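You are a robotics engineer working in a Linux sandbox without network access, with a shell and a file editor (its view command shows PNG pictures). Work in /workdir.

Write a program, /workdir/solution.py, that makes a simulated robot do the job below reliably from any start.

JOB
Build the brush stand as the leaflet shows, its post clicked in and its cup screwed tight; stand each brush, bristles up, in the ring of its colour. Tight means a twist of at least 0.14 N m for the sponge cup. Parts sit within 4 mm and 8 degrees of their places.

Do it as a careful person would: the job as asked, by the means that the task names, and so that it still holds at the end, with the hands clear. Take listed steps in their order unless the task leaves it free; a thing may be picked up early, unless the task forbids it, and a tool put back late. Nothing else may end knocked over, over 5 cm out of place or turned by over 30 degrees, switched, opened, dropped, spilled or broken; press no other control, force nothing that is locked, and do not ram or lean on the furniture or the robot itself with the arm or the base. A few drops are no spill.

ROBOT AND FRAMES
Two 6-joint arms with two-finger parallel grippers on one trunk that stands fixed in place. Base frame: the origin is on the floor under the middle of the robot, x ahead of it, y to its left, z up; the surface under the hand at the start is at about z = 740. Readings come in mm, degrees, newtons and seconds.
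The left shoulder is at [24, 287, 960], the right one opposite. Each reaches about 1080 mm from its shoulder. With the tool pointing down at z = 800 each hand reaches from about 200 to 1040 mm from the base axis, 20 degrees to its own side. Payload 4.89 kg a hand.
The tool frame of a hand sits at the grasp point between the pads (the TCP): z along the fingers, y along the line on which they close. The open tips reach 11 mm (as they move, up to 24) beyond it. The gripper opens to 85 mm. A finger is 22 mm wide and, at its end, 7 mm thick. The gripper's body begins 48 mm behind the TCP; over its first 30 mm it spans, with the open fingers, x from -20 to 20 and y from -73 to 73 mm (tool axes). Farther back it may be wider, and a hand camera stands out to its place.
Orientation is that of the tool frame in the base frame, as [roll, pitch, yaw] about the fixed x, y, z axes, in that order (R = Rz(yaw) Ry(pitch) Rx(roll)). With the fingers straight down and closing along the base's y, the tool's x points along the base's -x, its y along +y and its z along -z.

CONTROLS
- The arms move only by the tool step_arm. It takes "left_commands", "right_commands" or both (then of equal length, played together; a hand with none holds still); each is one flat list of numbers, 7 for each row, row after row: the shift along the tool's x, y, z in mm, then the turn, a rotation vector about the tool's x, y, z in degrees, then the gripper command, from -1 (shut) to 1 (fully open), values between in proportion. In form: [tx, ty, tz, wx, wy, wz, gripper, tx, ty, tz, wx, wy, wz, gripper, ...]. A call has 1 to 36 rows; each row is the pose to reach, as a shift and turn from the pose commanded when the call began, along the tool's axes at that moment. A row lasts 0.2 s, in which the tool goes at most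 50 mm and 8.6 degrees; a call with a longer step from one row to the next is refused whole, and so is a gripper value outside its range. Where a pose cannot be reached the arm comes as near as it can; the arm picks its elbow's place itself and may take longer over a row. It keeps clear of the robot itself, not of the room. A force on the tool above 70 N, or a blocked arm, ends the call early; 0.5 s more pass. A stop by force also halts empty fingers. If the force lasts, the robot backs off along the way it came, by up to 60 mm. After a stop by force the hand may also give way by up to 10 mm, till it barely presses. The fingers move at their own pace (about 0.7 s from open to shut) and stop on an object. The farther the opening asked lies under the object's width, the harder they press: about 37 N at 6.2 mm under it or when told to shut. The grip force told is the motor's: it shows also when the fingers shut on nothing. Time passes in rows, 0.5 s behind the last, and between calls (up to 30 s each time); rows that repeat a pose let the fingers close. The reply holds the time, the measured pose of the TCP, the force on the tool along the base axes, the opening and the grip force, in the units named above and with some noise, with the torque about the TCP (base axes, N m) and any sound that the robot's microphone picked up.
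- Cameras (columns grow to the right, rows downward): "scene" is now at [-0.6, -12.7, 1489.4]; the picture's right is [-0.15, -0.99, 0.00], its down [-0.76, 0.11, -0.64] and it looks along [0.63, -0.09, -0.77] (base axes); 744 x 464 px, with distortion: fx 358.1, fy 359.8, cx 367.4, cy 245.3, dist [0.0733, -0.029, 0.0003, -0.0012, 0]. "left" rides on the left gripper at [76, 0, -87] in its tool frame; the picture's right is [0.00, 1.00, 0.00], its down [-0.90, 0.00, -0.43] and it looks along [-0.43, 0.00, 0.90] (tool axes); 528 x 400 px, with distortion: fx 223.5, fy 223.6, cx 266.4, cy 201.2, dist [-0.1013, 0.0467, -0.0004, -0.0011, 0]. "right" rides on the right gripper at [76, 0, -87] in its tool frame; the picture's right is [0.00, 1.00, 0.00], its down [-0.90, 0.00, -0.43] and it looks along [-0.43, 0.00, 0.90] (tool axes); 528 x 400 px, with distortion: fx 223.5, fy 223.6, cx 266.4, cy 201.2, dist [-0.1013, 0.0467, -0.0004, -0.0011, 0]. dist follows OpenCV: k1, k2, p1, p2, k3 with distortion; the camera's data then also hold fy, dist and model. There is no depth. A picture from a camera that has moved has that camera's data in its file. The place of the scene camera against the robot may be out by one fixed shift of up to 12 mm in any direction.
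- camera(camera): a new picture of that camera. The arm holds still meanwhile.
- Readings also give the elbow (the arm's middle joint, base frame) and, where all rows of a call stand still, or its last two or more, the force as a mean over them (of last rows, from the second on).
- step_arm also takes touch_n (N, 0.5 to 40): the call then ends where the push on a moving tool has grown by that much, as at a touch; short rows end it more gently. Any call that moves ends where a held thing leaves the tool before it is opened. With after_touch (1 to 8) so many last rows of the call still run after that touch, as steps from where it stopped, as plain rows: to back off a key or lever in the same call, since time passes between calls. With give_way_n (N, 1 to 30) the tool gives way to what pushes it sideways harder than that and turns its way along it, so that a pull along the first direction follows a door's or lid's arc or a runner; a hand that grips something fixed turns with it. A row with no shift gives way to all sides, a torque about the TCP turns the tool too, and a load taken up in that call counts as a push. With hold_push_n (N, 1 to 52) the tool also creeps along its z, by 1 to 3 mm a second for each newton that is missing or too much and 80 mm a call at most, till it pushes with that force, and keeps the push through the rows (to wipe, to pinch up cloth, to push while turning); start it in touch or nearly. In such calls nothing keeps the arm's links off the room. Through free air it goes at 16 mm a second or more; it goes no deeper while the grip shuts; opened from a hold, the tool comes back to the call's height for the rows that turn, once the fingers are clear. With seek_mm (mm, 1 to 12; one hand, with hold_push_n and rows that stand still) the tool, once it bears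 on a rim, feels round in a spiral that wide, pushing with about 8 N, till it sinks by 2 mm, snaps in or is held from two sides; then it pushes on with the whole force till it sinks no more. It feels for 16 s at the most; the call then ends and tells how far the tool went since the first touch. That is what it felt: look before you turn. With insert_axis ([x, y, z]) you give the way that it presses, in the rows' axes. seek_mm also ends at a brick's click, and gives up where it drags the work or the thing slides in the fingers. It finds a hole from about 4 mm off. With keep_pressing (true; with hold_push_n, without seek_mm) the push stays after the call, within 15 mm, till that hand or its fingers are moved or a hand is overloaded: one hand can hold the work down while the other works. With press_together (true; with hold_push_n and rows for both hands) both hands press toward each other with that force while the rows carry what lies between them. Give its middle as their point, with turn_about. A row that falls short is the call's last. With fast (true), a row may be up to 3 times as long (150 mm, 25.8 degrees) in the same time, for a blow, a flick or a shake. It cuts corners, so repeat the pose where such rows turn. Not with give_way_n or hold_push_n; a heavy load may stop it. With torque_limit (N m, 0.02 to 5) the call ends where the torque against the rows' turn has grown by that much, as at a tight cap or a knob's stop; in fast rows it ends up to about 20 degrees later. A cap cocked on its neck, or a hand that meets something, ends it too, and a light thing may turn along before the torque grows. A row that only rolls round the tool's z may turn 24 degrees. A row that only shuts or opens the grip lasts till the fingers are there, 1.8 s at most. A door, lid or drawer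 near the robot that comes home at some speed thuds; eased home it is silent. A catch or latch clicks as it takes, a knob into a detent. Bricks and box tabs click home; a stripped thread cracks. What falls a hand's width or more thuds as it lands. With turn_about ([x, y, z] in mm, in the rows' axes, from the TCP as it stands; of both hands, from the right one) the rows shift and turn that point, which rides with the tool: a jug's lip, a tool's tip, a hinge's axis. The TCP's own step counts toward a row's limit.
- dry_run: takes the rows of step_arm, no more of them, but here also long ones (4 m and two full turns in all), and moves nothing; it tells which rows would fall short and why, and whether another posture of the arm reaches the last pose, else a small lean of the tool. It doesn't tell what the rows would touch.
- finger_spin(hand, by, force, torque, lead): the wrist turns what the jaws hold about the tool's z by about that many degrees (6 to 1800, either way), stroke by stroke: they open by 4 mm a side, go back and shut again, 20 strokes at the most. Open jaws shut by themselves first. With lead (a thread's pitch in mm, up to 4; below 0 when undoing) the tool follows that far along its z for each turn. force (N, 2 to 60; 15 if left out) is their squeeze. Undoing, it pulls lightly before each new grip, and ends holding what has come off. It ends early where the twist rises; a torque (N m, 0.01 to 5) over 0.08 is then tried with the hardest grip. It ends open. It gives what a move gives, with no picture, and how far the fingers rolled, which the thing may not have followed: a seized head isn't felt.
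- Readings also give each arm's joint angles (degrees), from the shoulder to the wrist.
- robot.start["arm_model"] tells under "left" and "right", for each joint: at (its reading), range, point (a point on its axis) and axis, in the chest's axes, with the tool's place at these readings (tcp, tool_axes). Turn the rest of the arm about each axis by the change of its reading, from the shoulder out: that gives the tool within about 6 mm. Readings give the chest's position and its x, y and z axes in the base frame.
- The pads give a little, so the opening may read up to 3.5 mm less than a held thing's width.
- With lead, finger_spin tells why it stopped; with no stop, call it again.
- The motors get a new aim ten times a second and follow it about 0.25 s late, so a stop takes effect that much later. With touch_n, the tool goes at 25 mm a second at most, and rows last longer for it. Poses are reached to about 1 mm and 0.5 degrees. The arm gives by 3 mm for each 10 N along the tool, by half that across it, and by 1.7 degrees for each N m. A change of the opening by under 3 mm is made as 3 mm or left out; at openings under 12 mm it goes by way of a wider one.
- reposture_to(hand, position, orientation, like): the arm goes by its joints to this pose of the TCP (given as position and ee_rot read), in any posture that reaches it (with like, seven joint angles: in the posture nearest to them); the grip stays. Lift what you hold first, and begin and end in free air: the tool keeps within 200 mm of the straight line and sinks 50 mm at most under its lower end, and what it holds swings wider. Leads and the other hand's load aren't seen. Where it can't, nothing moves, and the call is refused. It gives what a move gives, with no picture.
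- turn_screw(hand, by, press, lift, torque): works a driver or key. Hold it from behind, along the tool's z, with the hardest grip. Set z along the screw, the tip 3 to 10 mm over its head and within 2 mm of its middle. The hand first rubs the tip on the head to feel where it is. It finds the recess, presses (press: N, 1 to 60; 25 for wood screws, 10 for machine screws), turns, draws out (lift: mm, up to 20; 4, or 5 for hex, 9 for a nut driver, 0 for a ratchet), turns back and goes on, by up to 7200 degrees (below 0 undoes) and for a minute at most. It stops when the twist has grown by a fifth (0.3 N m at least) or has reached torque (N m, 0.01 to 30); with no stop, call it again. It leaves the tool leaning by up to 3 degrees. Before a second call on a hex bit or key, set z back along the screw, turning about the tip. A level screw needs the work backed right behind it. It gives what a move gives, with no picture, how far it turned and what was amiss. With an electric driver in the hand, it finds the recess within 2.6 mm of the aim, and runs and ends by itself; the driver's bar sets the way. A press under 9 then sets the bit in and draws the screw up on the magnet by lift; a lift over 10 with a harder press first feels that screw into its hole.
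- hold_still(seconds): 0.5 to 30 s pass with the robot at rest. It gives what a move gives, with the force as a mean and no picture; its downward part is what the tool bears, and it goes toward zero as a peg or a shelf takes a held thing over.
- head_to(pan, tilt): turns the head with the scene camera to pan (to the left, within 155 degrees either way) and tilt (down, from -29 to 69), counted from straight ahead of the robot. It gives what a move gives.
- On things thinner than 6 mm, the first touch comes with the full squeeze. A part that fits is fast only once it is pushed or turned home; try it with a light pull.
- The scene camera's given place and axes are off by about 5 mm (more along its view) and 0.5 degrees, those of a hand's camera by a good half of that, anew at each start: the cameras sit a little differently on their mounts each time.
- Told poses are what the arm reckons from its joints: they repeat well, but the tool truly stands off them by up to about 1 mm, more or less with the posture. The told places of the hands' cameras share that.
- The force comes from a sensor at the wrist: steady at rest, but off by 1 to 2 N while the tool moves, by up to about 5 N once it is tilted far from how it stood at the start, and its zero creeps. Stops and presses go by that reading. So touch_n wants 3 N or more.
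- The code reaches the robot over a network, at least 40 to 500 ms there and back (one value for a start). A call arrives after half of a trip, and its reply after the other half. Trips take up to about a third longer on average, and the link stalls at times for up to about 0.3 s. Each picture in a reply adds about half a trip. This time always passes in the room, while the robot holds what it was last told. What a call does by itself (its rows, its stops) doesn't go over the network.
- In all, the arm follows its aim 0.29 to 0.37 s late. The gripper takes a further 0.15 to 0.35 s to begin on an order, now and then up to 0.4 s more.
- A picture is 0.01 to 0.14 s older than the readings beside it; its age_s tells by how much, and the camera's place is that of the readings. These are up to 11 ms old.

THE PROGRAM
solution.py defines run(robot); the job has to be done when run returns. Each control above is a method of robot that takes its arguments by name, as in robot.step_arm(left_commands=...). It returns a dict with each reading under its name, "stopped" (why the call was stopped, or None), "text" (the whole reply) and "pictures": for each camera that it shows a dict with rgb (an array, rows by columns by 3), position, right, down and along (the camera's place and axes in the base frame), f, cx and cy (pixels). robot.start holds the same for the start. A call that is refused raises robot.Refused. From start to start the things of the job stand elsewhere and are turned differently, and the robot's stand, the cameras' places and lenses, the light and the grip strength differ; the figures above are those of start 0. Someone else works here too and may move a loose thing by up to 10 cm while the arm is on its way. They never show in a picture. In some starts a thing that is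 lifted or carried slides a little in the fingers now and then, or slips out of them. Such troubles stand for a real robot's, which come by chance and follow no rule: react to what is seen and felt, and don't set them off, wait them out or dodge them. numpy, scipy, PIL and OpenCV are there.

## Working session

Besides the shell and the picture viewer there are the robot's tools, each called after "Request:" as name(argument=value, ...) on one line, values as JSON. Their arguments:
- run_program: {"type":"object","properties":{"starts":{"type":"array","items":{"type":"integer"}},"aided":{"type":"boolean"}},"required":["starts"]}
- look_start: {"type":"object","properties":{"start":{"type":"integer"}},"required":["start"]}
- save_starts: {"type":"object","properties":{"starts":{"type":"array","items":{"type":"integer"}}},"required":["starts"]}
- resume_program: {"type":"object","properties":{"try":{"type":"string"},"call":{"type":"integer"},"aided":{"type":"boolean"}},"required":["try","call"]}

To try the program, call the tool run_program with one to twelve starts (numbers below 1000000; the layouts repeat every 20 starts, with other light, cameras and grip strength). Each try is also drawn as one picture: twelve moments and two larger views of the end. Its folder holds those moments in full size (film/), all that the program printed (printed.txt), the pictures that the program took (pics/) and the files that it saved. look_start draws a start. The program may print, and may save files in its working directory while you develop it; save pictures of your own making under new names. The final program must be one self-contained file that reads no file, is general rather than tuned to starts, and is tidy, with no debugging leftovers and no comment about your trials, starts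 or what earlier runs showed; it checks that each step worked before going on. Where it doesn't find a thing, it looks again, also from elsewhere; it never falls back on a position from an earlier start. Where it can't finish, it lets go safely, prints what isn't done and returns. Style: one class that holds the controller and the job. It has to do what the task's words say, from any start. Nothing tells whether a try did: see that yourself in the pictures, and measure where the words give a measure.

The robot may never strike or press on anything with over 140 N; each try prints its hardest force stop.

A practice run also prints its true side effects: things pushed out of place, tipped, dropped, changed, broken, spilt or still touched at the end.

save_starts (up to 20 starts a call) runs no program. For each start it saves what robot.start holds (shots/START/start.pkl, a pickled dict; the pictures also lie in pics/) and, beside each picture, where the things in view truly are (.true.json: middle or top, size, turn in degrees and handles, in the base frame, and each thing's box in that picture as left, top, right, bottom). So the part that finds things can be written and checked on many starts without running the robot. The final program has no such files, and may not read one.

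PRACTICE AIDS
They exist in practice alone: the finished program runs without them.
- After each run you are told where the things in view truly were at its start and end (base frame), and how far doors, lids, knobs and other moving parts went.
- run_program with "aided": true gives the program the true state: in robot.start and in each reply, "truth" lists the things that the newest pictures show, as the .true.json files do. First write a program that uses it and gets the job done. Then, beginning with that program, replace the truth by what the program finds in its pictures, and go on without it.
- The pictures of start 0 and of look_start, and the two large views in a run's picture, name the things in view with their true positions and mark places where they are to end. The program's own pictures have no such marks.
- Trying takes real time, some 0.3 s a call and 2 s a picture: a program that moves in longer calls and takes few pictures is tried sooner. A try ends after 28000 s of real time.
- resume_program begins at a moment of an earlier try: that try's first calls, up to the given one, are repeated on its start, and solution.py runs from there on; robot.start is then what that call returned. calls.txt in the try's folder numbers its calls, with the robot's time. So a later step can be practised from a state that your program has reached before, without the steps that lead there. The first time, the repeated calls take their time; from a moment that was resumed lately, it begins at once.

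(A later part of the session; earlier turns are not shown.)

```bash
cd /workdir && cat src/a_head.py
```

```text
"""Builds the brush stand and stands each brush in the ring of its colour.

Lengths are in mm, angles in degrees, forces in N. A pose is a 4 x 4 matrix in
the base frame. A thing's own frame has its origin in the middle of its
underside and z along its axis.
"""
from functools import lru_cache
from types import SimpleNamespace

import cv2
import numpy as np
from scipy.optimize import least_squares, linear_sum_assignment, minimize
from scipy.spatial.transform import Rotation

HANDS = ("left", "right")
OTHER = {"left": "right", "right": "left"}
SIDE = {"left": 1, "right": -1}
X, Y, Z = np.eye(3)
DOWN = np.diag([-1.0, 1.0, -1.0])

# The parts in the leaflet's order. Heights of each one's underside over the foot's: at its
# place, where it first meets the stand, and up to where it may come to a stop on its way in.
PARTS = {
    "post": (6.0, 22.0, 12.0), "black sleeve": (22.0, 127.5, 60.0), "disc": (58.0, 127.5, 64.0),
    "gold sleeve": (78.0, 127.5, 90.0), "cup": (118.5, 127.5, 124.0), "egg": (137.0, 146.0, 142.0),
}
BRUSH_HEIGHTS = (6.0, 64.5, 16.0)
BRUSH_ORDER = ("purple", "green", "yellow", "red", "teal", "pink", "white", "orange", "blue")
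# The post's tip meets the gripper's palm before this sleeve is down; it slides the rest.
SLIDE = {"black sleeve": 20.0}

# Brushes in the order of their rings, anticlockwise from the back:
# the handle's diameter and length, the whole length, the head's radius.
BRUSHES = {
    "purple": (16.0, 102, 159, 13.5), "yellow": (11.0, 100, 144, 4.5),
    "red": (14.5, 100, 163, 13.0), "teal": (11.0, 102, 149, 5.5),
    "pink": (16.0, 101, 173, 17.0), "white": (13.0, 103, 167, 10.0),
    "orange": (11.0, 97, 139, 4.5), "blue": (14.0, 103, 163, 11.0),
    "green": (11.0, 100, 139, 4.0),
}
RING_CIRCLE = 60.0
BLOCK_HOLES = [(x, y, 6.0) for x in (-75, 0, 75) for y in (-60, 0, 60)]

# Colours against the table's white: hue, its tolerance, then the ranges of
# chroma and of lightness, both as logarithms.
COLOURS = {
    "mint": (155, 40, 0.07, 0.45, -1.3, 9), "wood": (52, 28, 0.11, 0.42, -1.1, 9),
    "gold": (68, 20, 0.36, 9, -9, 9), "brass": (68, 26, 0.17, 9, -9, 9),
    "black": (0, 180, -9, 0.40, -9, -0.85), "white": (0, 180, -9, 0.24, -0.85, 9),
    "rose": (-20, 14, 0.33, 9, -1.1, 9), "crimson": (-10, 16, 0.42, 9, -9, 9),
    "purple": (-62, 24, 0.27, 9, -1.4, 9), "yellow": (72, 17, 0.40, 9, -1.3, 9),
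    "red": (-7, 13, 0.50, 9, -9, 9), "teal": (183, 24, 0.24, 9, -1.5, 9),
    "pink": (-22, 16, 0.20, 0.72, -1.0, 9), "orange": (36, 17, 0.40, 9, -1.3, 9),
    "blue": (240, 25, 0.28, 9, -1.5, 9), "green": (130, 28, 0.25, 9, -1.6, 9),
}

# Straight edges of the open gripper's outline, on its +y side (tool frame).
GRIPPER_EDGES = np.array([
    [[11.07, 46, 7.09], [11.07, 51, 7.09]], [[-3, 42.1, 9.49], [8, 42.1, 9.49]],
    [[-9.84, 42.11, -26], [-9.84, 42.11, 1]], [[16.88, 25, -54.5], [16.88, 33, -45.14]],
    [[11.45, 9, -49.5], [11.45, 14, -49.5]], [[12.86, 72.79, -42], [12.86, 72.02, -48]],
    [[8.23, 54.97, -13], [8.23, 54.98, -23]], [[8.39, 60, -32.5], [8.39, 64, -34.04]],
])
OPEN = 85.0
TABLE = 740.0
WRIST = 242.0
READY = 65.0
LYING_LEANS = (45, 55, 35, 65, -55, -65)


# ---------------------------------------------------------------- geometry

def turn(axis, degrees):
    return Rotation.from_rotvec(np.asarray(axis, float) * np.radians(degrees)).as_matrix()


def pose(place=(0, 0, 0), axes=None):
    matrix = np.eye(4)
    matrix[:3, 3] = place
    if axes is not None:
        matrix[:3, :3] = axes
    return matrix


def inverse(frame):
    return pose(-frame[:3, :3].T @ frame[:3, 3], frame[:3, :3].T)


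def carry(frame, points):
    return np.asarray(points, float) @ frame[:3, :3].T + frame[:3, 3]


def shifted(frame, by):
    return pose(frame[:3, 3] + by, frame[:3, :3])


def nudged(frame, change, about=(0, 0, 0)):
    """The pose after a shift and a turn about a point, all in its own axes."""
    axes = turn(change[3:], 1)
    return frame @ pose(np.asarray(change[:3]) + about - axes @ about, axes)


def wrap(degrees):
    return (degrees + 180.0) % 360.0 - 180.0


def yaw_of(frame):
    return np.degrees(np.arctan2(-frame[0, 1], frame[1, 1]))


def tilt_of(frame):
    return np.degrees(np.arccos(np.clip(frame[2, 2], -1, 1)))


def gap(one, other):
    return float(np.linalg.norm(one[:3, 3] - other[:3, 3]))


def angle_between(one, other):
    return np.degrees(np.arccos(np.clip((np.sum(one[:3, :3] * other[:3, :3]) - 1) / 2, -1, 1)))


def raised(frame, height):
    return shifted(frame, (height - frame[2, 3]) * Z)


def backed_off(tool, by):
    return shifted(tool, -by * tool[:3, 2])


def tool_axes(yaw, lean=0.0, roll=0.0):
    """Fingers down; with a positive lean the camera's side of the hand is low."""
    return turn(Z, yaw) @ turn(Y, -lean) @ turn(X, roll) @ DOWN


def heading(hand, tool):
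    """The direction in which the arm reaches out for a pose."""
    x, y, _ = carry(tool, -WRIST * Z) - (60, 420 * SIDE[hand], 0)
    return np.degrees(np.arctan2(y, x) + SIDE[hand] * np.arcsin(133 / max(np.hypot(x, y), 133)))


def tool_angles(hand, tool, wrist=0.0):
    """Yaw, lean and roll; the yaw is the one that turns the wrist by about `wrist`."""
    yaw, pitch, roll = Rotation.from_matrix(tool[:3, :3] @ DOWN).as_euler("ZYX", degrees=True)
    middle = heading(hand, tool) + wrist
    return np.array([middle + wrap(yaw - middle), -pitch, roll])


def straight_path(hand, start, target, step, swing, wrist=0.0):
    """Poses along a line, gentle at both ends, that keep the wrist within its range."""
    first = tool_angles(hand, start, wrist)
    change = tool_angles(hand, target) - first
    if abs(wrap(change[0])) < 10:
        change[0] = wrap(change[0])
    count = int(np.ceil(max(gap(start, target) / step, np.linalg.norm(change) / swing, 1)))
    shares = np.append((np.arange(count) + 0.5) / count, 1.0)
    return [pose(start[:3, 3] + share * (target - start)[:3, 3],
                 tool_axes(*(first + share * change))) for share in shares]


def facing(point, distance, yaw, lean):
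    """The tool's pose in which its camera has a free view of a point."""
    axes = tool_axes(yaw, lean)
    return pose(point - axes @ (76 - 0.17 * distance, 0, distance - 87), axes)


CAMERA_MOUNT = pose((76, 0, -87), np.array([[0, 1, 0], [-0.9026, 0, -0.4305],
                                            [-0.4305, 0, 0.9026]]).T)


# ------------------------------------------------------------------ shapes

def lathe(profile, grow=0.0, at=(0, 0), sides=24):
    """Points on a round body, given as (height, radius) pairs."""
    heights, radii = np.array(profile, float).T
    if len(heights) > 1:
        heights[[0, -1]] += (-grow, grow)
    angle = np.linspace(0, 2 * np.pi, sides, endpoint=False)
    return np.vstack([np.column_stack([at[0] + (r + grow) * np.cos(angle),
                                       at[1] + (r + grow) * np.sin(angle),
                                       np.full(sides, z)]) for z, r in zip(heights, radii)])


def brick(low, high, grow=0.0):
    return np.array([(x, y, z) for x in (low[0] - grow, high[0] + grow)
                     for y in (low[1] - grow, high[1] + grow)
                     for z in (low[2] - grow, high[2] + grow)], float)


def plate(height, grow=0.0):
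    """The outline that foot and disc share: round, with a flat at the front."""
    points = lathe([(0, 86), (height, 86)], grow, sides=72)
    points[:, 0] = np.maximum(points[:, 0], -78 - grow)
    return points


def piece(colour, shape, *size, weight=1.0, band=3.5, **more):
    """A convex part of a thing in one colour, and the band round it that is not."""
    return SimpleNamespace(colour=colour, weight=weight, points=shape(*size, **more),
                           halo=shape(*size, grow=band, **more))


def ring_place(colour):
    return turn(Z, 40 * list(BRUSHES).index(colour)) @ (RING_CIRCLE * X)


def make_shapes():
    """For each thing: its pieces as seen, its bulk as stacked cylinders, the width and height
    of its grip, its tilts when lying, and the turn after which it is alike again."""
    def thing(pieces, bulk=(), width=0.0, grip=0.0, tilts=(), alike=15, leans=(0,), seen=0.3):
        points = np.vstack([one.points for one in pieces])
        skin = [lathe([(z, radius) for z in np.linspace(low, high, 2 + int(high - low) // 15)],
                      sides=8 + int(radius) // 2) for low, high, radius in bulk]
        return SimpleNamespace(pieces=pieces, points=points, bulk=bulk, width=width, grip=grip,
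                               skin=np.vstack(skin or [points]), tilts=tilts, alike=alike,
                               leans=leans, seen=seen, length=np.vstack(skin or [points])[:, 2].max())

    def box(colour, low, high):
        return thing([piece(colour, brick, low, high, band=8)], alike=180)

    def rings(colour_of, height, extra, **more):
        return [piece(colour_of(colour), lathe, [(height, size[0] / 2 + extra)],
                      at=ring_place(colour), **more) for colour, size in BRUSHES.items()]

    egg = [(0, 8.5), (6, 15.6), (16, 19.4), (28, 18.7), (42, 12.4), (54, 3.5)]
    shapes = {
        "table": box("white", (-2000, -2000, -50), (2000, 2000, 0)),
        "leaflet": box("white", (0, -260, -20), (150, 260, 335)),
        "board": box("laden wood", (-140, -105, 0), (140, 105, 16)),
        "block": box("crimson", (-104.5, -87.5, 0), (104.5, 87.5, 36)),
        "foot": thing([piece("mint", plate, 22)] + rings(lambda _: "hollow", 22, 3.3, weight=0.06),
                      [(0, 22, 86)], alike=360),
        "post": thing([piece("gold", brick, (-4.5, -7, 0), (4.5, 7, 107)),
                       piece("brass", lathe, [(111, 2.5), (121, 2.5)], weight=0.2, band=2.5)],
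                      [(0, 109, 7), (109, 121, 2.5)], 14, 80, (90,), 180),
        "black sleeve": thing([piece("black", lathe, [(0, 13.5), (36, 13.5)])],
                              [(0, 36, 13.5)], 27, 31, (90,)),
        "disc": thing([piece("black", plate, 6.5, weight=0.5)]
                      + rings(lambda colour: colour, 6.5, 8.4, weight=0.2, band=7),
                      [(0, 6.5, 86), (6.5, 20, 16)], 32, 21.5, (), 360),
        "gold sleeve": thing([piece("gold", lathe, [(0, 13.5), (40, 13.5)])],
                             [(0, 40, 13.5)], 27, 28, (90,)),
        "cup": thing([piece("gold", lathe, [(0, 14), (17, 20.3), (27, 20.3)])],
                     [(0, 14, 14), (14, 27, 20.5)], 41, 23, (69,)),
        "egg": thing([piece("rose", lathe, egg)], [(0, 5, 14), (5, 36, 19.5), (36, 54, 13)],
                     39, 26, (77, 95, 114)),
    }
    for colour, (width, handle, length, head) in BRUSHES.items():
        radius, neck, waist = width / 2, min(132, length - 10), 0.75 * head
        shapes[colour] = thing(
            [piece(colour, lathe, [(0, 0.72 * radius), (72, radius), (handle, 0.95 * radius)]),
             piece("brass", lathe, [(handle, radius), (neck, waist)], weight=0.4),
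             piece("black", lathe, [(neck, waist), ((neck + length) / 2, 0.9 * head)], weight=0.4)],
            [(0, 116, radius), (116, neck + 4, max(radius, waist)), (neck + 4, length, head)],
            width, 92, (88,), leans=(45, 35, 55, 25, 0), seen=0.15)
    return shapes


SHAPES = make_shapes()


def knuckle_depth(opening):
    """Where the fingers' joints lie along the tool's z."""
    return np.sqrt(57.5 ** 2 - (opening / 2 - 5.7) ** 2) - 77.5


def tip_depth(opening):
    return knuckle_depth(opening) + 44.5


def gripper_parts(opening):
    """The gripper as convex prisms: an outline in y and z, and half a thickness."""
    pad, joint = opening / 2, knuckle_depth(opening)
    crank = np.interp(opening, (0, 45, 85), (-65, -77, -89))
    side = [
        ([(pad, joint + 7), (pad, joint + 44.5), (pad + 7, joint + 44.5), (pad + 13, joint + 34),
          (pad + 14, joint + 7)], 11),
        ([(pad + 1, joint + 7), (pad + 14, joint + 7), (pad + 32, joint - 2),
          (pad + 30, joint - 12), (pad + 1, joint - 6)], 13.5),
        ([(pad + 1, joint + 3), (pad + 14, joint - 2), (20, -80), (6, -75)], 19.5),
        ([(pad + 19, joint - 4), (pad + 32, joint - 3), (70, crank), (54, crank)], 13.5),
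    ]
    mirrored = [([(-y, z) for y, z in outline], half) for outline, half in side]
    body = [([(-20, -48), (20, -48), (38, -64), (-38, -64)], 20),
            ([(-22, -62), (22, -62), (38, -80), (-38, -80)], 32)]
    return side + mirrored + body


@lru_cache(maxsize=None)
def gripper_balls(opening):
    """The hand, its camera and the wrist as balls: x, y, z, radius."""
    balls = [(82, 0, -98, 24), (62, 0, -125, 14), (0, 0, -WRIST, 65)]
    balls += [(0, 0, z, 42) for z in (-110, -140, -170, -200)]
    for outline, half in gripper_parts(opening):
        for start, end in zip(outline, outline[1:] + outline[:1]):
            steps = int(np.hypot(*np.subtract(end, start)) / 8) + 1
            balls += [(x, y, z, 0) for y, z in np.linspace(start, end, steps, endpoint=False)
                      for x in np.linspace(-half, half, 2 + int(half / 6))]
    return np.array(balls, float)


def arm_balls(hand, tool, opening):
    """The hand and the joints of the wrist, as balls in the base frame."""
    balls = gripper_balls(round(opening))
    across = turn(Z, heading(hand, tool)) @ Y
    ahead = np.cross(tool[:3, 2], across)
    joint = carry(tool, -WRIST * Z) - 100 * ahead / np.linalg.norm(ahead)
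    return np.vstack([np.column_stack([carry(tool, balls[:, :3]), balls[:, 3]])]
                     + [np.append(joint + SIDE[hand] * out * across, 62) for out in (0, 65, 130)])


def distance_to(name, frame, points):
    """How far points lie outside a thing; negative inside it."""
    def outside(*beyond):
        beyond = np.array(beyond)
        return np.linalg.norm(np.maximum(beyond, 0), axis=0) + np.minimum(beyond.max(0), 0)

    shape, local = SHAPES[name], carry(inverse(frame), points)
    if not shape.bulk:
        return outside(*np.maximum(shape.skin.min(0) - local, local - shape.skin.max(0)).T)
    out, up = np.hypot(local[:, 0], local[:, 1]), local[:, 2]
    return np.min([outside(out - radius, np.maximum(low - up, up - high))
                   for low, high, radius in shape.bulk], 0)


def room_for(balls, things):
    """The least distance of some balls from each thing that is within 20 mm."""
    rooms = [20.0]
    for name, frame in things.items():
        skin, reach = carry(frame, SHAPES[name].skin), balls[:, 3:] + 20
        near = balls[((balls[:, :3] > skin.min(0) - reach)
                      & (balls[:, :3] < skin.max(0) + reach)).all(1)]
        if len(near):
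            rooms.append((distance_to(name, frame, near[:, :3]) - near[:, 3]).min())
    return np.array(rooms)


def crowding(hand, tools, opening, things):
    """A cost for passing close to things with the hand at these poses."""
    rooms = room_for(np.vstack([arm_balls(hand, tool, opening) for tool in tools]), things)
    return np.exp(-rooms / 3).sum() if rooms.min() > 0.8 else np.inf


def grasp_depth(name, frame, lean):
    """How far beyond the TCP a thing is held, so that the fingers stay off what it rests on."""
    shape = SHAPES[name]
    tool = frame @ pose(shape.grip * Z, tool_axes(0, lean))
    lowest = carry(tool, [(x, 0, tip_depth(shape.width)) for x in (-11, 11)])[:, 2].min()
    floor = carry(frame, shape.points)[:, 2].min()
    return max(15.0 if name in BRUSHES else 10.0, (lowest - floor - 2.0) / min(tool[2, 2], -0.1))


def ways_to_hold(hand, name, frame, yaws, lean, depth, things):
    """The free ways for a hand to come to a thing at a pose, and to leave with it or without."""
    shape, ways = SHAPES[name], []
    others = {other: at for other, at in things.items() if other != name}
    for yaw in yaws:
        tool = backed_off(frame @ pose(shape.grip * Z, tool_axes(yaw, lean)), depth)
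        wrist = abs(wrap(tool_angles(hand, tool)[0] - heading(hand, tool)))
        if wrist > 160 or tool[2, 2] > -0.3:
            continue
        shut = [shifted(tool, up * Z) for up in (20, 40, 65, 90, 120)]
        apart = [backed_off(tool, by) for by in (0, 20, 40)]
        apart += [shifted(backed_off(tool, READY), up * Z) for up in (0, 30, 60)]
        cost = 0.0005 * wrist + crowding(hand, shut, shape.width, others)
        if cost < np.inf:
            more, opening = min((crowding(hand, apart, opening, {**others, name: frame}), opening)
                                for opening in (shape.width + 12, shape.width + 24))
            if more < np.inf:
                ways.append(SimpleNamespace(cost=cost + more, yaw=yaw, tool=tool, opening=opening,
                                            grasp=inverse(frame) @ tool, in_reach=None))
    return ways


def between_pads(name, held):
    """A thing's pose in the tool frame once the pads have centred and squared it."""
    grip = SHAPES[name].grip * Z
    axes = turn(X, np.degrees(np.arctan(held[1, 2] / held[2, 2]))) @ held[:3, :3]
    if name == "post":
        axes = axes @ turn(Z, -np.degrees(np.arctan(axes[1, 0] / axes[1, 1])))
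    return pose(carry(held, grip) * (1, 0, 1) - axes @ grip, axes)
```

```bash
cd /workdir && cat src/c_class.py
```

```text
# ------------------------------------------------------------------- robot

class BrushStand:
    """The controller and the job. A step that fails raises RuntimeError."""

    def __init__(self, robot):
        self.robot = robot
        self.state = dict(robot.start)
        self.aims = {hand: self.tool(hand) for hand in HANDS}
        self.openings = dict.fromkeys(HANDS, OPEN)
        self.mounts = {camera: np.zeros(6) for camera in HANDS + ("scene",)}
        self.poses = {"table": pose(TABLE * Z)}
        self.held = dict.fromkeys(HANDS)
        self.done = []

    # Moving

    def call(self, control, **arguments):
        reply = getattr(self.robot, control)(**arguments)
        self.state.update(reply)
        return reply

    def tool(self, hand):
        axes = Rotation.from_euler("xyz", self.state[hand + "_ee_rot"], degrees=True).as_matrix()
        return pose(self.state[hand + "_position"], axes)

    def path(self, hand, target, step, swing):
        wrist = SIDE[hand] * self.state[hand + "_joint angles"][-1]
        return straight_path(hand, self.aims[hand], target, step, swing, wrist / 2)

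    def commands(self, hand, poses):
        rows = []
        for frame in poses:
            step = inverse(self.aims[hand]) @ frame
            rows += [*step[:3, 3], *Rotation.from_matrix(step[:3, :3]).as_rotvec(degrees=True),
                     2 * self.openings[hand] / OPEN - 1]
        return {hand + "_commands": [float(value) for value in rows]}

    def play(self, hand, poses, **options):
        """Runs one call of rows and keeps track of the commanded pose."""
        reply = self.call("step_arm", **self.commands(hand, poses), **options)
        tool = self.tool(hand)
        on_aim = gap(tool, poses[-1]) < 0.9 and angle_between(tool, poses[-1]) < 0.6
        self.aims[hand] = poses[-1] if on_aim else tool
        if self.held[hand] and not self.still_holds(hand):
            raise RuntimeError(f"the {self.held[hand].name} left the fingers")
        return reply

    def move(self, hand, target, step=45.0, **options):
        """Moves in a straight line; tells whether the hand came through without a stop."""
        poses = self.path(hand, target, step, 7.4) + [target]
        while poses:
            far = [angle_between(self.aims[hand], frame) > 90 for frame in poses[:36]]
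            count = (far + [True]).index(True)
            if self.play(hand, poses[:count], **options)["stopped"]:
                return False
            if gap(self.tool(hand), poses[count - 1]) > 10:
                return False
            poses = poses[count:]
        return True

    def go(self, hand, target, step=45.0):
        """Moves through free air."""
        if gap(self.aims[hand], target) > 1 or angle_between(self.aims[hand], target) > 0.5:
            if not self.move(hand, target, step):
                raise RuntimeError(f"the {hand} hand was held up")

    def shift(self, hand, by, step=5.0, **options):
        return self.move(hand, shifted(self.aims[hand], by), step, **options)

    def load(self, hand):
        """The upward force on a hand at rest."""
        return self.call("hold_still", seconds=0.5)[hand + "_contact_force"][2]

    def unload(self, hand):
        """Moves up or down until the hand neither presses nor pulls."""
        for _ in range(4):
            force = self.load(hand)
            if abs(force + 0.5) < 2:
                return
            self.shift(hand, 0.35 * (force + 0.5) * Z)

    def travel(self, hand, target):
        """Goes up, across and down, as high as the things on the way require."""
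        start, held = self.aims[hand], self.held[hand]
        lowest = max(start[2, 3], target[2, 3])
        for height in np.arange(lowest, max(lowest + 1, 1150), 20):
            tools = straight_path(hand, raised(start, height), raised(target, height), 20, 10)
            balls = [arm_balls(hand, tool, self.openings[hand]) for tool in tools]
            if held:
                balls += [np.pad(carry(tool @ held.frame, SHAPES[held.name].skin), ((0, 0), (0, 1)))
                          for tool in tools]
            if room_for(np.vstack(balls), self.poses).min() > 17:
                break
        for corner in (raised(start, height), raised(target, height), target):
            self.go(hand, corner)

    def can_reach(self, hand, *targets):
        above = raised(targets[0], max(self.aims[hand][2, 3], targets[0][2, 3]))
        poses = self.path(hand, above, 250, 60) + list(targets)
        return "fall short" not in self.robot.dry_run(**self.commands(hand, poses))["text"]

    def grip(self, hand, opening):
        self.openings[hand] = min(opening, OPEN)
        self.play(hand, [self.aims[hand]] * 2)

    def still_holds(self, hand):
        name = self.held[hand].name
        if name == "egg":
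            return self.state[hand + "_grasp_force"] > 0.8
        return abs(self.state[hand + "_opening"] - SHAPES[name].width) < 4.5

    def press(self, hand, force, **options):
        """Pushes the held thing straight down, then takes the push off again."""
        aim = self.aims[hand]
        if options:
            options["insert_axis"] = [float(value) for value in -aim[2, :3]]
        text = self.play(hand, [aim] * 3, hold_push_n=force, **options)["text"]
        self.unload(hand)
        return text

    def park(self, hand):
        """Takes a hand to its own side, from where it looks at the stand."""
        spot = self.poses["foot"][:3, 3] + (-30, SIDE[hand] * 400, 280)
        target = pose(spot, tool_axes(-SIDE[hand] * 85, 25))
        if gap(self.tool(hand), target) > 30:
            self.travel(hand, target)

    # Looking

    def view(self, camera, picture):
        hands = [(self.tool(hand), self.state[hand + "_opening"]) for hand in HANDS]
        return make_view(picture, self.mounts[camera], hands)

    def look(self, camera):
        return self.view(camera, self.call("camera", camera=camera)["pictures"][camera])

    def look_from(self, hand, targets):
        """Views from those of some poses that the hand can reach."""
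        views = []
        for target in targets:
            if crowding(hand, [target], OPEN, self.poses) < 0.02 and self.can_reach(hand, target):
                self.travel(hand, target)
                views.append(self.look(hand))
        return views

    def free_of(self, views, names):
        """The views with what these things and the held ones hide marked as unseen."""
        things = [(name, self.poses[name]) for name in names]
        things += [(held.name, self.tool(hand) @ held.frame)
                   for hand, held in self.held.items() if held]
        bodies = [carry(frame, one.points) for name, frame in things for one in SHAPES[name].pieces]
        return [without(view, bodies) for view in views]

    def calibrate(self, hand):
        """Finds how the hand's camera sits, with the pale table behind the open fingers."""
        picture, best = self.robot.start["pictures"][hand], 0.0
        for shift in ((-80, 80 * SIDE[hand], 30), (-60, 80 * SIDE[hand], 0), None):
            error, share = mount_error(picture)
            if share > best:
                self.mounts[hand], best = error, share
            if best > 0.7 or not shift:
                return
            self.shift(hand, shift, 45)
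            picture = self.call("camera", camera=hand)["pictures"][hand]

    def floor(self, spot):
        """The height of what a thing would rest on at a spot."""
        height = TABLE
        for name in ("board", "block", "foot") + ("disc",) * ("disc" in self.done):
            if name in self.poses:
                frame = self.poses[name]
                if distance_to(name, frame, [(spot[0], spot[1], frame[2, 3] + 3)])[0] < 6:
                    height = frame[2, 3] + SHAPES[name].pieces[0].points[:, 2].max()
        return height

    def sightings(self, views, name, middle, reach):
        """Where a thing may be: (likeness, name, pose) for each patch of its colour."""
        shape, found = SHAPES[name], []
        loose = bool(shape.width)
        for tilt in (0,) * (name not in BRUSHES) + shape.tilts:
            height = TABLE + ((16 if tilt else 26) if loose else shape.length / 2)
            for spot in patches(views, name, tilt, height, middle, reach):
                floor = self.floor(spot) if loose else TABLE
                sunk = 12 if name == "post" and not tilt else 0
                found.append(fit_resting(views, name, spot, floor - sunk, tilt))
        return [(score, name, frame) for score, frame in sorted(found, key=lambda one: -one[0])
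                if score > shape.seen and self.unclaimed(name, frame)]

    def unclaimed(self, name, frame):
        """Whether no other loose thing is known to be where this one would be."""
        centre = [carry(frame, middle_of(name))]
        return all(distance_to(other, self.poses[other], centre) > 3
                   for other in (*PARTS, *BRUSHES) if other in self.poses and SHAPES[name].width)

    def search(self, views, names, middle, reach):
        """Finds things in pictures, each at a place of its own; gives those not found."""
        missing = list(names)
        found = [one for name in names for one in self.sightings(views, name, middle, reach)]
        for _, name, frame in sorted(found, key=lambda one: -one[0]):
            if name in missing and self.unclaimed(name, frame):
                missing.remove(name)
                self.poses[name] = frame
        return missing

    def sweep(self, hand, spot):
        """Views from above, all round a spot."""
        self.openings[hand] = OPEN
        corners = ((-130, -110), (0, -110), (0, 110), (-130, 110))
        return self.look_from(hand, [pose((spot[0] + x, spot[1] + y, 990), tool_axes(0))
                                     for x, y in corners])

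    def study(self, hand, name):
        """Looks at a loose thing from close by; False if it isn't near where it was seen."""
        centre = carry(self.poses[name], middle_of(name))
        self.openings[hand] = OPEN
        views = self.look_from(hand, [facing(centre, 215, yaw, 15) for yaw in (-60, 0, 60)])
        del self.poses[name]
        views = self.free_of(views, self.done)
        if not views or self.search(views, [name], centre, (70, 70)):
            return False
        frame = self.poses[name]
        spread = (5, 5, 8, 1, 5, 5) if tilt_of(frame) > 20 else (5, 5, 3)[:2 + (name == "disc")]
        if name == "post" and tilt_of(frame) < 20:
            frame = pose(frame[:3, 3], self.poses["board"][:3, :3])
        self.poses[name] = refine(views, name, level_moves(name, frame), spread)
        return True

    def find(self, hand, name, middle):
        """Looks for a loose thing round a place, and then farther out."""
        self.poses.pop(name, None)
        for shift in ((0, 0), (-150, -200), (-150, 200), (150, -200), (150, 200)):
            spot = middle[:2] + shift
            views = self.free_of(self.sweep(hand, spot), self.done)
            found = self.sightings(views, name, spot, (300, 280)) if views else []
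            for _, _, self.poses[name] in found[:3]:
                if self.study(hand, name):
                    return
        raise RuntimeError(f"the {name} was not found")

    def measure(self, name, views):
        """Fits a resting thing anew; False if the last of the views doesn't show it there."""
        frame = self.poses[name]
        turns = SHAPES[name].alike == 360 or tilt_of(frame) > 20
        score, near = climb(views[-1:], name, level_moves(name, frame), (3, 3, 3)[:2 + turns])
        if score < SHAPES[name].seen:
            return False
        if gap(near, frame) > 5:
            frame = near
            del views[:-1]
        self.poses[name] = refine(views, name, level_moves(name, frame), (5, 5, 5)[:2 + turns])
        return True

    def locate(self, name, views):
        """Finds the foot, the board or the block exactly, near where it was seen."""
        if not views or self.search(views, [name], self.poses[name][:2, 3], (220, 220)):
            raise RuntimeError(f"the {name} is not where it was")
        self.poses[name] = refine(views, name, level_moves(name, self.poses[name]), (5, 5, 5))

    def overview(self):
        """Finds the foot, the board and the block roughly, with the head's camera."""
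        view = self.view("scene", self.robot.start["pictures"]["scene"])
        for pan in (0, 20, -20, None):
            if not self.search([view], ["foot"], (580, 0), (300, 600)):
                if not self.search([view], ["board", "block"], self.poses["foot"][:2, 3], (230, 450)):
                    return
            if pan is None:
                raise RuntimeError("the foot, the board or the block is not in view")
            for hand in HANDS:
                self.go(hand, pose((450, SIDE[hand] * 560, 1080), tool_axes(0)))
            self.call("head_to", pan=pan, tilt=50)
            view = self.look("scene")

    def find_foot(self, hand):
        top = carry(self.poses["foot"], 22 * Z)
        self.locate("foot", self.look_from(hand, [facing(top, 290, yaw, 10) for yaw in (-40, 20)]))

    def find_brushes(self, hand):
        """Finds the block, and which brush stands in which of its holes."""
        top = carry(self.poses["block"], 60 * Z)
        views = self.look_from(hand, [facing(top, 300, yaw, 25) for yaw in (-20, 35, 80)])
        self.locate("block", views)
        holes = [pose(hole) for hole in carry(self.poses["block"], BLOCK_HOLES)]
        names = [name for name in BRUSHES if name not in self.done]
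        scores = np.array([[likeness(views, name, hole) for hole in holes] for name in names])
        for name, hole in zip(names, linear_sum_assignment(-scores)[1]):
            self.poses[name] = holes[hole]

    def find_parts(self, hand):
        middle = self.poses["board"][:3, 3]
        views = self.sweep(hand, middle)
        self.locate("board", views)
        if self.search(views, ["disc"], middle, (200, 180)):
            self.find(hand, "disc", middle)
        names = [name for name in PARTS if name != "disc"]
        for name in self.search(self.free_of(views, ["disc"]), names, middle, (300, 280)):
            self.find(hand, name, middle)

    def survey(self):
        for hand in HANDS:
            self.calibrate(hand)
        self.overview()
        self.poses["leaflet"] = pose(self.poses["foot"][:3, 3] + 160 * X, turn(Y, 35))
        self.park("left")
        self.find_brushes("right")
        self.park("right")
        self.find_foot("left")
        self.poses["leaflet"] = self.poses["foot"] @ pose(168 * X, turn(Y, 35))
        self.find_parts("left")

    def check_stand(self, hand):
        """Measures where the stand is now, by its disc once that is on."""
        name = "disc" if "disc" in self.done else "foot"
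        others = [other for other in self.done if other != name]
        before = self.poses[name]
        hidden = self.held[hand] and self.held[hand].name == "disc"
        views = self.free_of([self.look(OTHER[hand] if hidden else hand)], others)
        if not self.measure(name, views):
            raise RuntimeError("the stand is not where it was")
        if hidden and gap(before, self.poses[name]) < 6:
            self.poses[name] = before
        for other in {"foot", *others} - {name}:
            self.poses[other] = self.poses[name] @ inverse(before) @ self.poses[other]

    def check_grip(self, hand):
        """Measures how the held thing sits between the fingers."""
        held, tool = self.held[hand], self.tool(hand)
        grip = carry(held.frame, SHAPES[held.name].grip * Z)

        def place(values):
            x, z, pitch = values
            return tool @ nudged(pose(grip), np.array([x, 0, z, 0, pitch, 0])) @ shifted(held.frame, -grip)

        views = [self.look(hand)]
        self.look(OTHER[hand])
        score, near = climb(views, held.name, place, (2, 2, 2))
        self.fit = inverse(tool) @ refine(views, held.name, place, (1, 1, 1)), inverse(tool) @ near, score, likeness(views, held.name, tool @ held.frame)

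    # Handling

    def seat(self, name):
        """Where a thing belongs."""
        if name in BRUSHES:
            return raised(self.poses["disc"] @ pose(ring_place(name)), TABLE + BRUSH_HEIGHTS[0])
        return raised(self.poses["foot"], TABLE + PARTS[name][0])

    def choose_grasp(self, hand, name, target):
        """The best pair of ways to take a thing and to set it down at a target."""
        shape, frame, pairs = SHAPES[name], self.poses[name], []
        lying = tilt_of(frame) > 20
        every = range(0, 360, 180 if name == "post" else 15)
        frames = [frame]
        if lying and "sleeve" in name:
            frames.append(frame @ pose(shape.length * Z, turn(X, 180)))
        for frame in frames:
            for rank, lean in enumerate(LYING_LEANS if lying else shape.leans):
                depth = grasp_depth(name, frame, lean)
                yaws = [0 if lean > 0 else 180] if lying else every
                takes = ways_to_hold(hand, name, frame, yaws, lean, depth, self.poses)
                puts = takes and ways_to_hold(hand, name, target, every, lean, depth, self.poses)
                pairs += [(take.cost + put.cost + 0.04 * rank, take, put) for take in takes
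                          for put in puts if (put.yaw - take.yaw) % shape.alike == 0]
        for _, *ways in sorted(pairs, key=lambda pair: pair[0]):
            for way in ways:
                if way.in_reach is None:
                    way.in_reach = self.can_reach(hand, shifted(way.tool, 150 * Z),
                                                  backed_off(way.tool, READY), way.tool)
            if all(way.in_reach for way in ways):
                return ways
        raise RuntimeError(f"there is no free way to take the {name}")

    def pick(self, hand, name, target):
        """Takes a thing, looking at it on the way in."""
        take, put = self.choose_grasp(hand, name, target)
        self.poses[name] = take.tool @ inverse(take.grasp)
        self.openings[hand] = take.opening
        self.travel(hand, backed_off(take.tool, READY))
        views = []
        for back in (30, 0, None):
            views.append(self.look(hand))
            if not self.measure(name, views):
                raise RuntimeError(f"the {name} is not where it was")
            tool = self.poses[name] @ take.grasp
            if gap(tool, take.tool) > 7:
                raise RuntimeError(f"the {name} has moved")
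            if back is not None and not self.move(hand, backed_off(tool, back), 8, touch_n=5):
                raise RuntimeError(f"something is in the way to the {name}")
        origin = self.poses[name]
        self.held[hand] = SimpleNamespace(
            name=name, frame=between_pads(name, inverse(self.tool(hand)) @ origin), origin=origin,
            spin=pose(axes=turn(Z, put.yaw - take.yaw)), opening=put.opening)
        del self.poses[name]
        self.grip(hand, 31 if name == "egg" else 0)
        if not self.shift(hand, 16 * Z, touch_n=5):
            self.shift(hand, (tool[2, 3] - self.aims[hand][2, 3]) * Z)
            self.release(hand, origin)
            raise RuntimeError(f"the {name} does not come up")

    def holding_at(self, hand, target, up=0.0):
        """The tool's pose that brings the held thing to a target, or that much over it."""
        held = self.held[hand]
        return shifted(target, up * Z) @ held.spin @ inverse(held.frame)

    def height(self, hand):
        """How high the held thing's underside is over the table."""
        return (self.tool(hand) @ self.held[hand].frame)[2, 3] - TABLE

    def lower(self, hand, height, force=4):
        """Lowers the held thing to a height, or until it touches."""
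        self.shift(hand, (height - self.height(hand)) * Z, touch_n=force)

    def hover(self, hand, target, up):
        """Brings the held thing's underside exactly over a target."""
        self.go(hand, self.holding_at(hand, target, up + 4), 15)
        for _ in range(2):
            off = (target - self.tool(hand) @ self.held[hand].frame)[:2, 3]
            if np.linalg.norm(off) > 0.45:
                self.shift(hand, np.append(0.8 * off, -2))

    def insert(self, hand, name):
        """Brings the held thing over its place and down into it."""
        seat, entry, limit = PARTS.get(name, BRUSH_HEIGHTS)
        goal = seat + SLIDE.get(name, -4.0)
        for attempt in range(3):
            self.travel(hand, self.holding_at(hand, self.seat(name), entry - seat + 25))
            self.check_stand(hand)
            self.check_grip(hand)
            self.hover(hand, self.seat(name), entry - seat + 4)
            self.lower(hand, goal)
            for _ in range(2):
                if limit < self.height(hand):
                    self.lower(hand, goal, 7)
            if self.height(hand) > limit and (attempt or SHAPES[name].length < 100):
                self.press(hand, 8, seek_mm=4)
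                self.lower(hand, goal)
            if self.height(hand) <= limit:
                return
        raise RuntimeError(f"the {name} does not go in")

    def click(self, hand):
        """Presses the post home and tries it with a light pull."""
        for force in (20, 28):
            self.press(hand, force)
            self.shift(hand, 3 * Z)
            if self.load(hand) < -3:
                self.unload(hand)
                return True
            self.lower(hand, 0)
        return False

    def screw(self, hand):
        """Spins the cup down its thread until it is tight; the fingers end open."""
        for _ in range(5):
            reply = self.call("finger_spin", hand=hand, by=720, force=15, torque=0.2, lead=0.8)
            self.aims[hand] = self.tool(hand)
            if "rose to the torque" in (reply["stopped"] or ""):
                return True
        return False

    def release(self, hand, place):
        """Lets go of the held thing at a place and backs away from it."""
        held, self.held[hand] = self.held[hand], None
        self.poses[held.name] = place
        self.grip(hand, held.opening)
        self.go(hand, backed_off(self.aims[hand], READY), 20)

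    def put_down(self, hand, place):
        self.travel(hand, self.holding_at(hand, place, 20))
        self.lower(hand, place[2, 3] - TABLE - 3)
        self.release(hand, place)

    def free_spot(self):
        """The emptiest place on the board."""
        spots = carry(self.poses["board"], [(x, y, 16) for x in (-70, 0, 70) for y in (-40, 40)])
        room = np.min([distance_to(name, self.poses[name], spots) for name in PARTS], 0)
        return pose(spots[room.argmax()])

    def in_place(self, hand, name):
        views = [self.look(hand)]
        seat = self.seat(name)
        self.score = likeness(views, name, seat)
        return self.score > SHAPES[name].seen

    def install(self, hand, name):
        """Takes one thing to its place on the stand."""
        if name in PARTS:
            last = self.poses[name][:3, 3]
            if not self.study(hand, name):
                self.find(hand, name, last)
        if name == "cup" and tilt_of(self.poses[name]) > 20:
            spot = self.free_spot()
            self.pick(hand, name, spot)
            self.put_down(hand, spot)
        self.pick(hand, name, shifted(self.seat(name), SLIDE.get(name, 0.0) * Z))
        self.insert(hand, name)
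        if name == "post" and not self.click(hand):
            print("the post does not click in")
        if name == "cup" and not self.screw(hand):
            print("the cup does not get tight")
        self.release(hand, self.seat(name))
        if not self.in_place(hand, name):
            raise RuntimeError(f"the {name} is not seen in its place")
        self.done.append(name)
        self.check_stand(hand)

    def recover(self, hand, name):
        """Gets the hand empty and clear after a step has failed."""
        held = self.held[hand]
        if held and self.still_holds(hand):
            raise RuntimeError("stuck")
        elif held:
            self.held[hand] = None
            self.shift(hand, 60 * Z, 30)
            self.find(hand, name, self.tool(hand)[:3, 3])
        else:
            self.go(hand, backed_off(self.aims[hand], READY), 20)

    def run(self):
        self.survey()
        for hand, names in (("left", PARTS), ("right", BRUSH_ORDER)):
            for name in names:
                for attempt in range(3):
                    try:
                        self.install(hand, name)
                        break
                    except RuntimeError as trouble:
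                        print(f"{trouble}; trying again")
                        self.recover(hand, name)
                else:
                    raise RuntimeError(name)
            self.park(hand)


def run(robot):
    BrushStand(robot).run()
```

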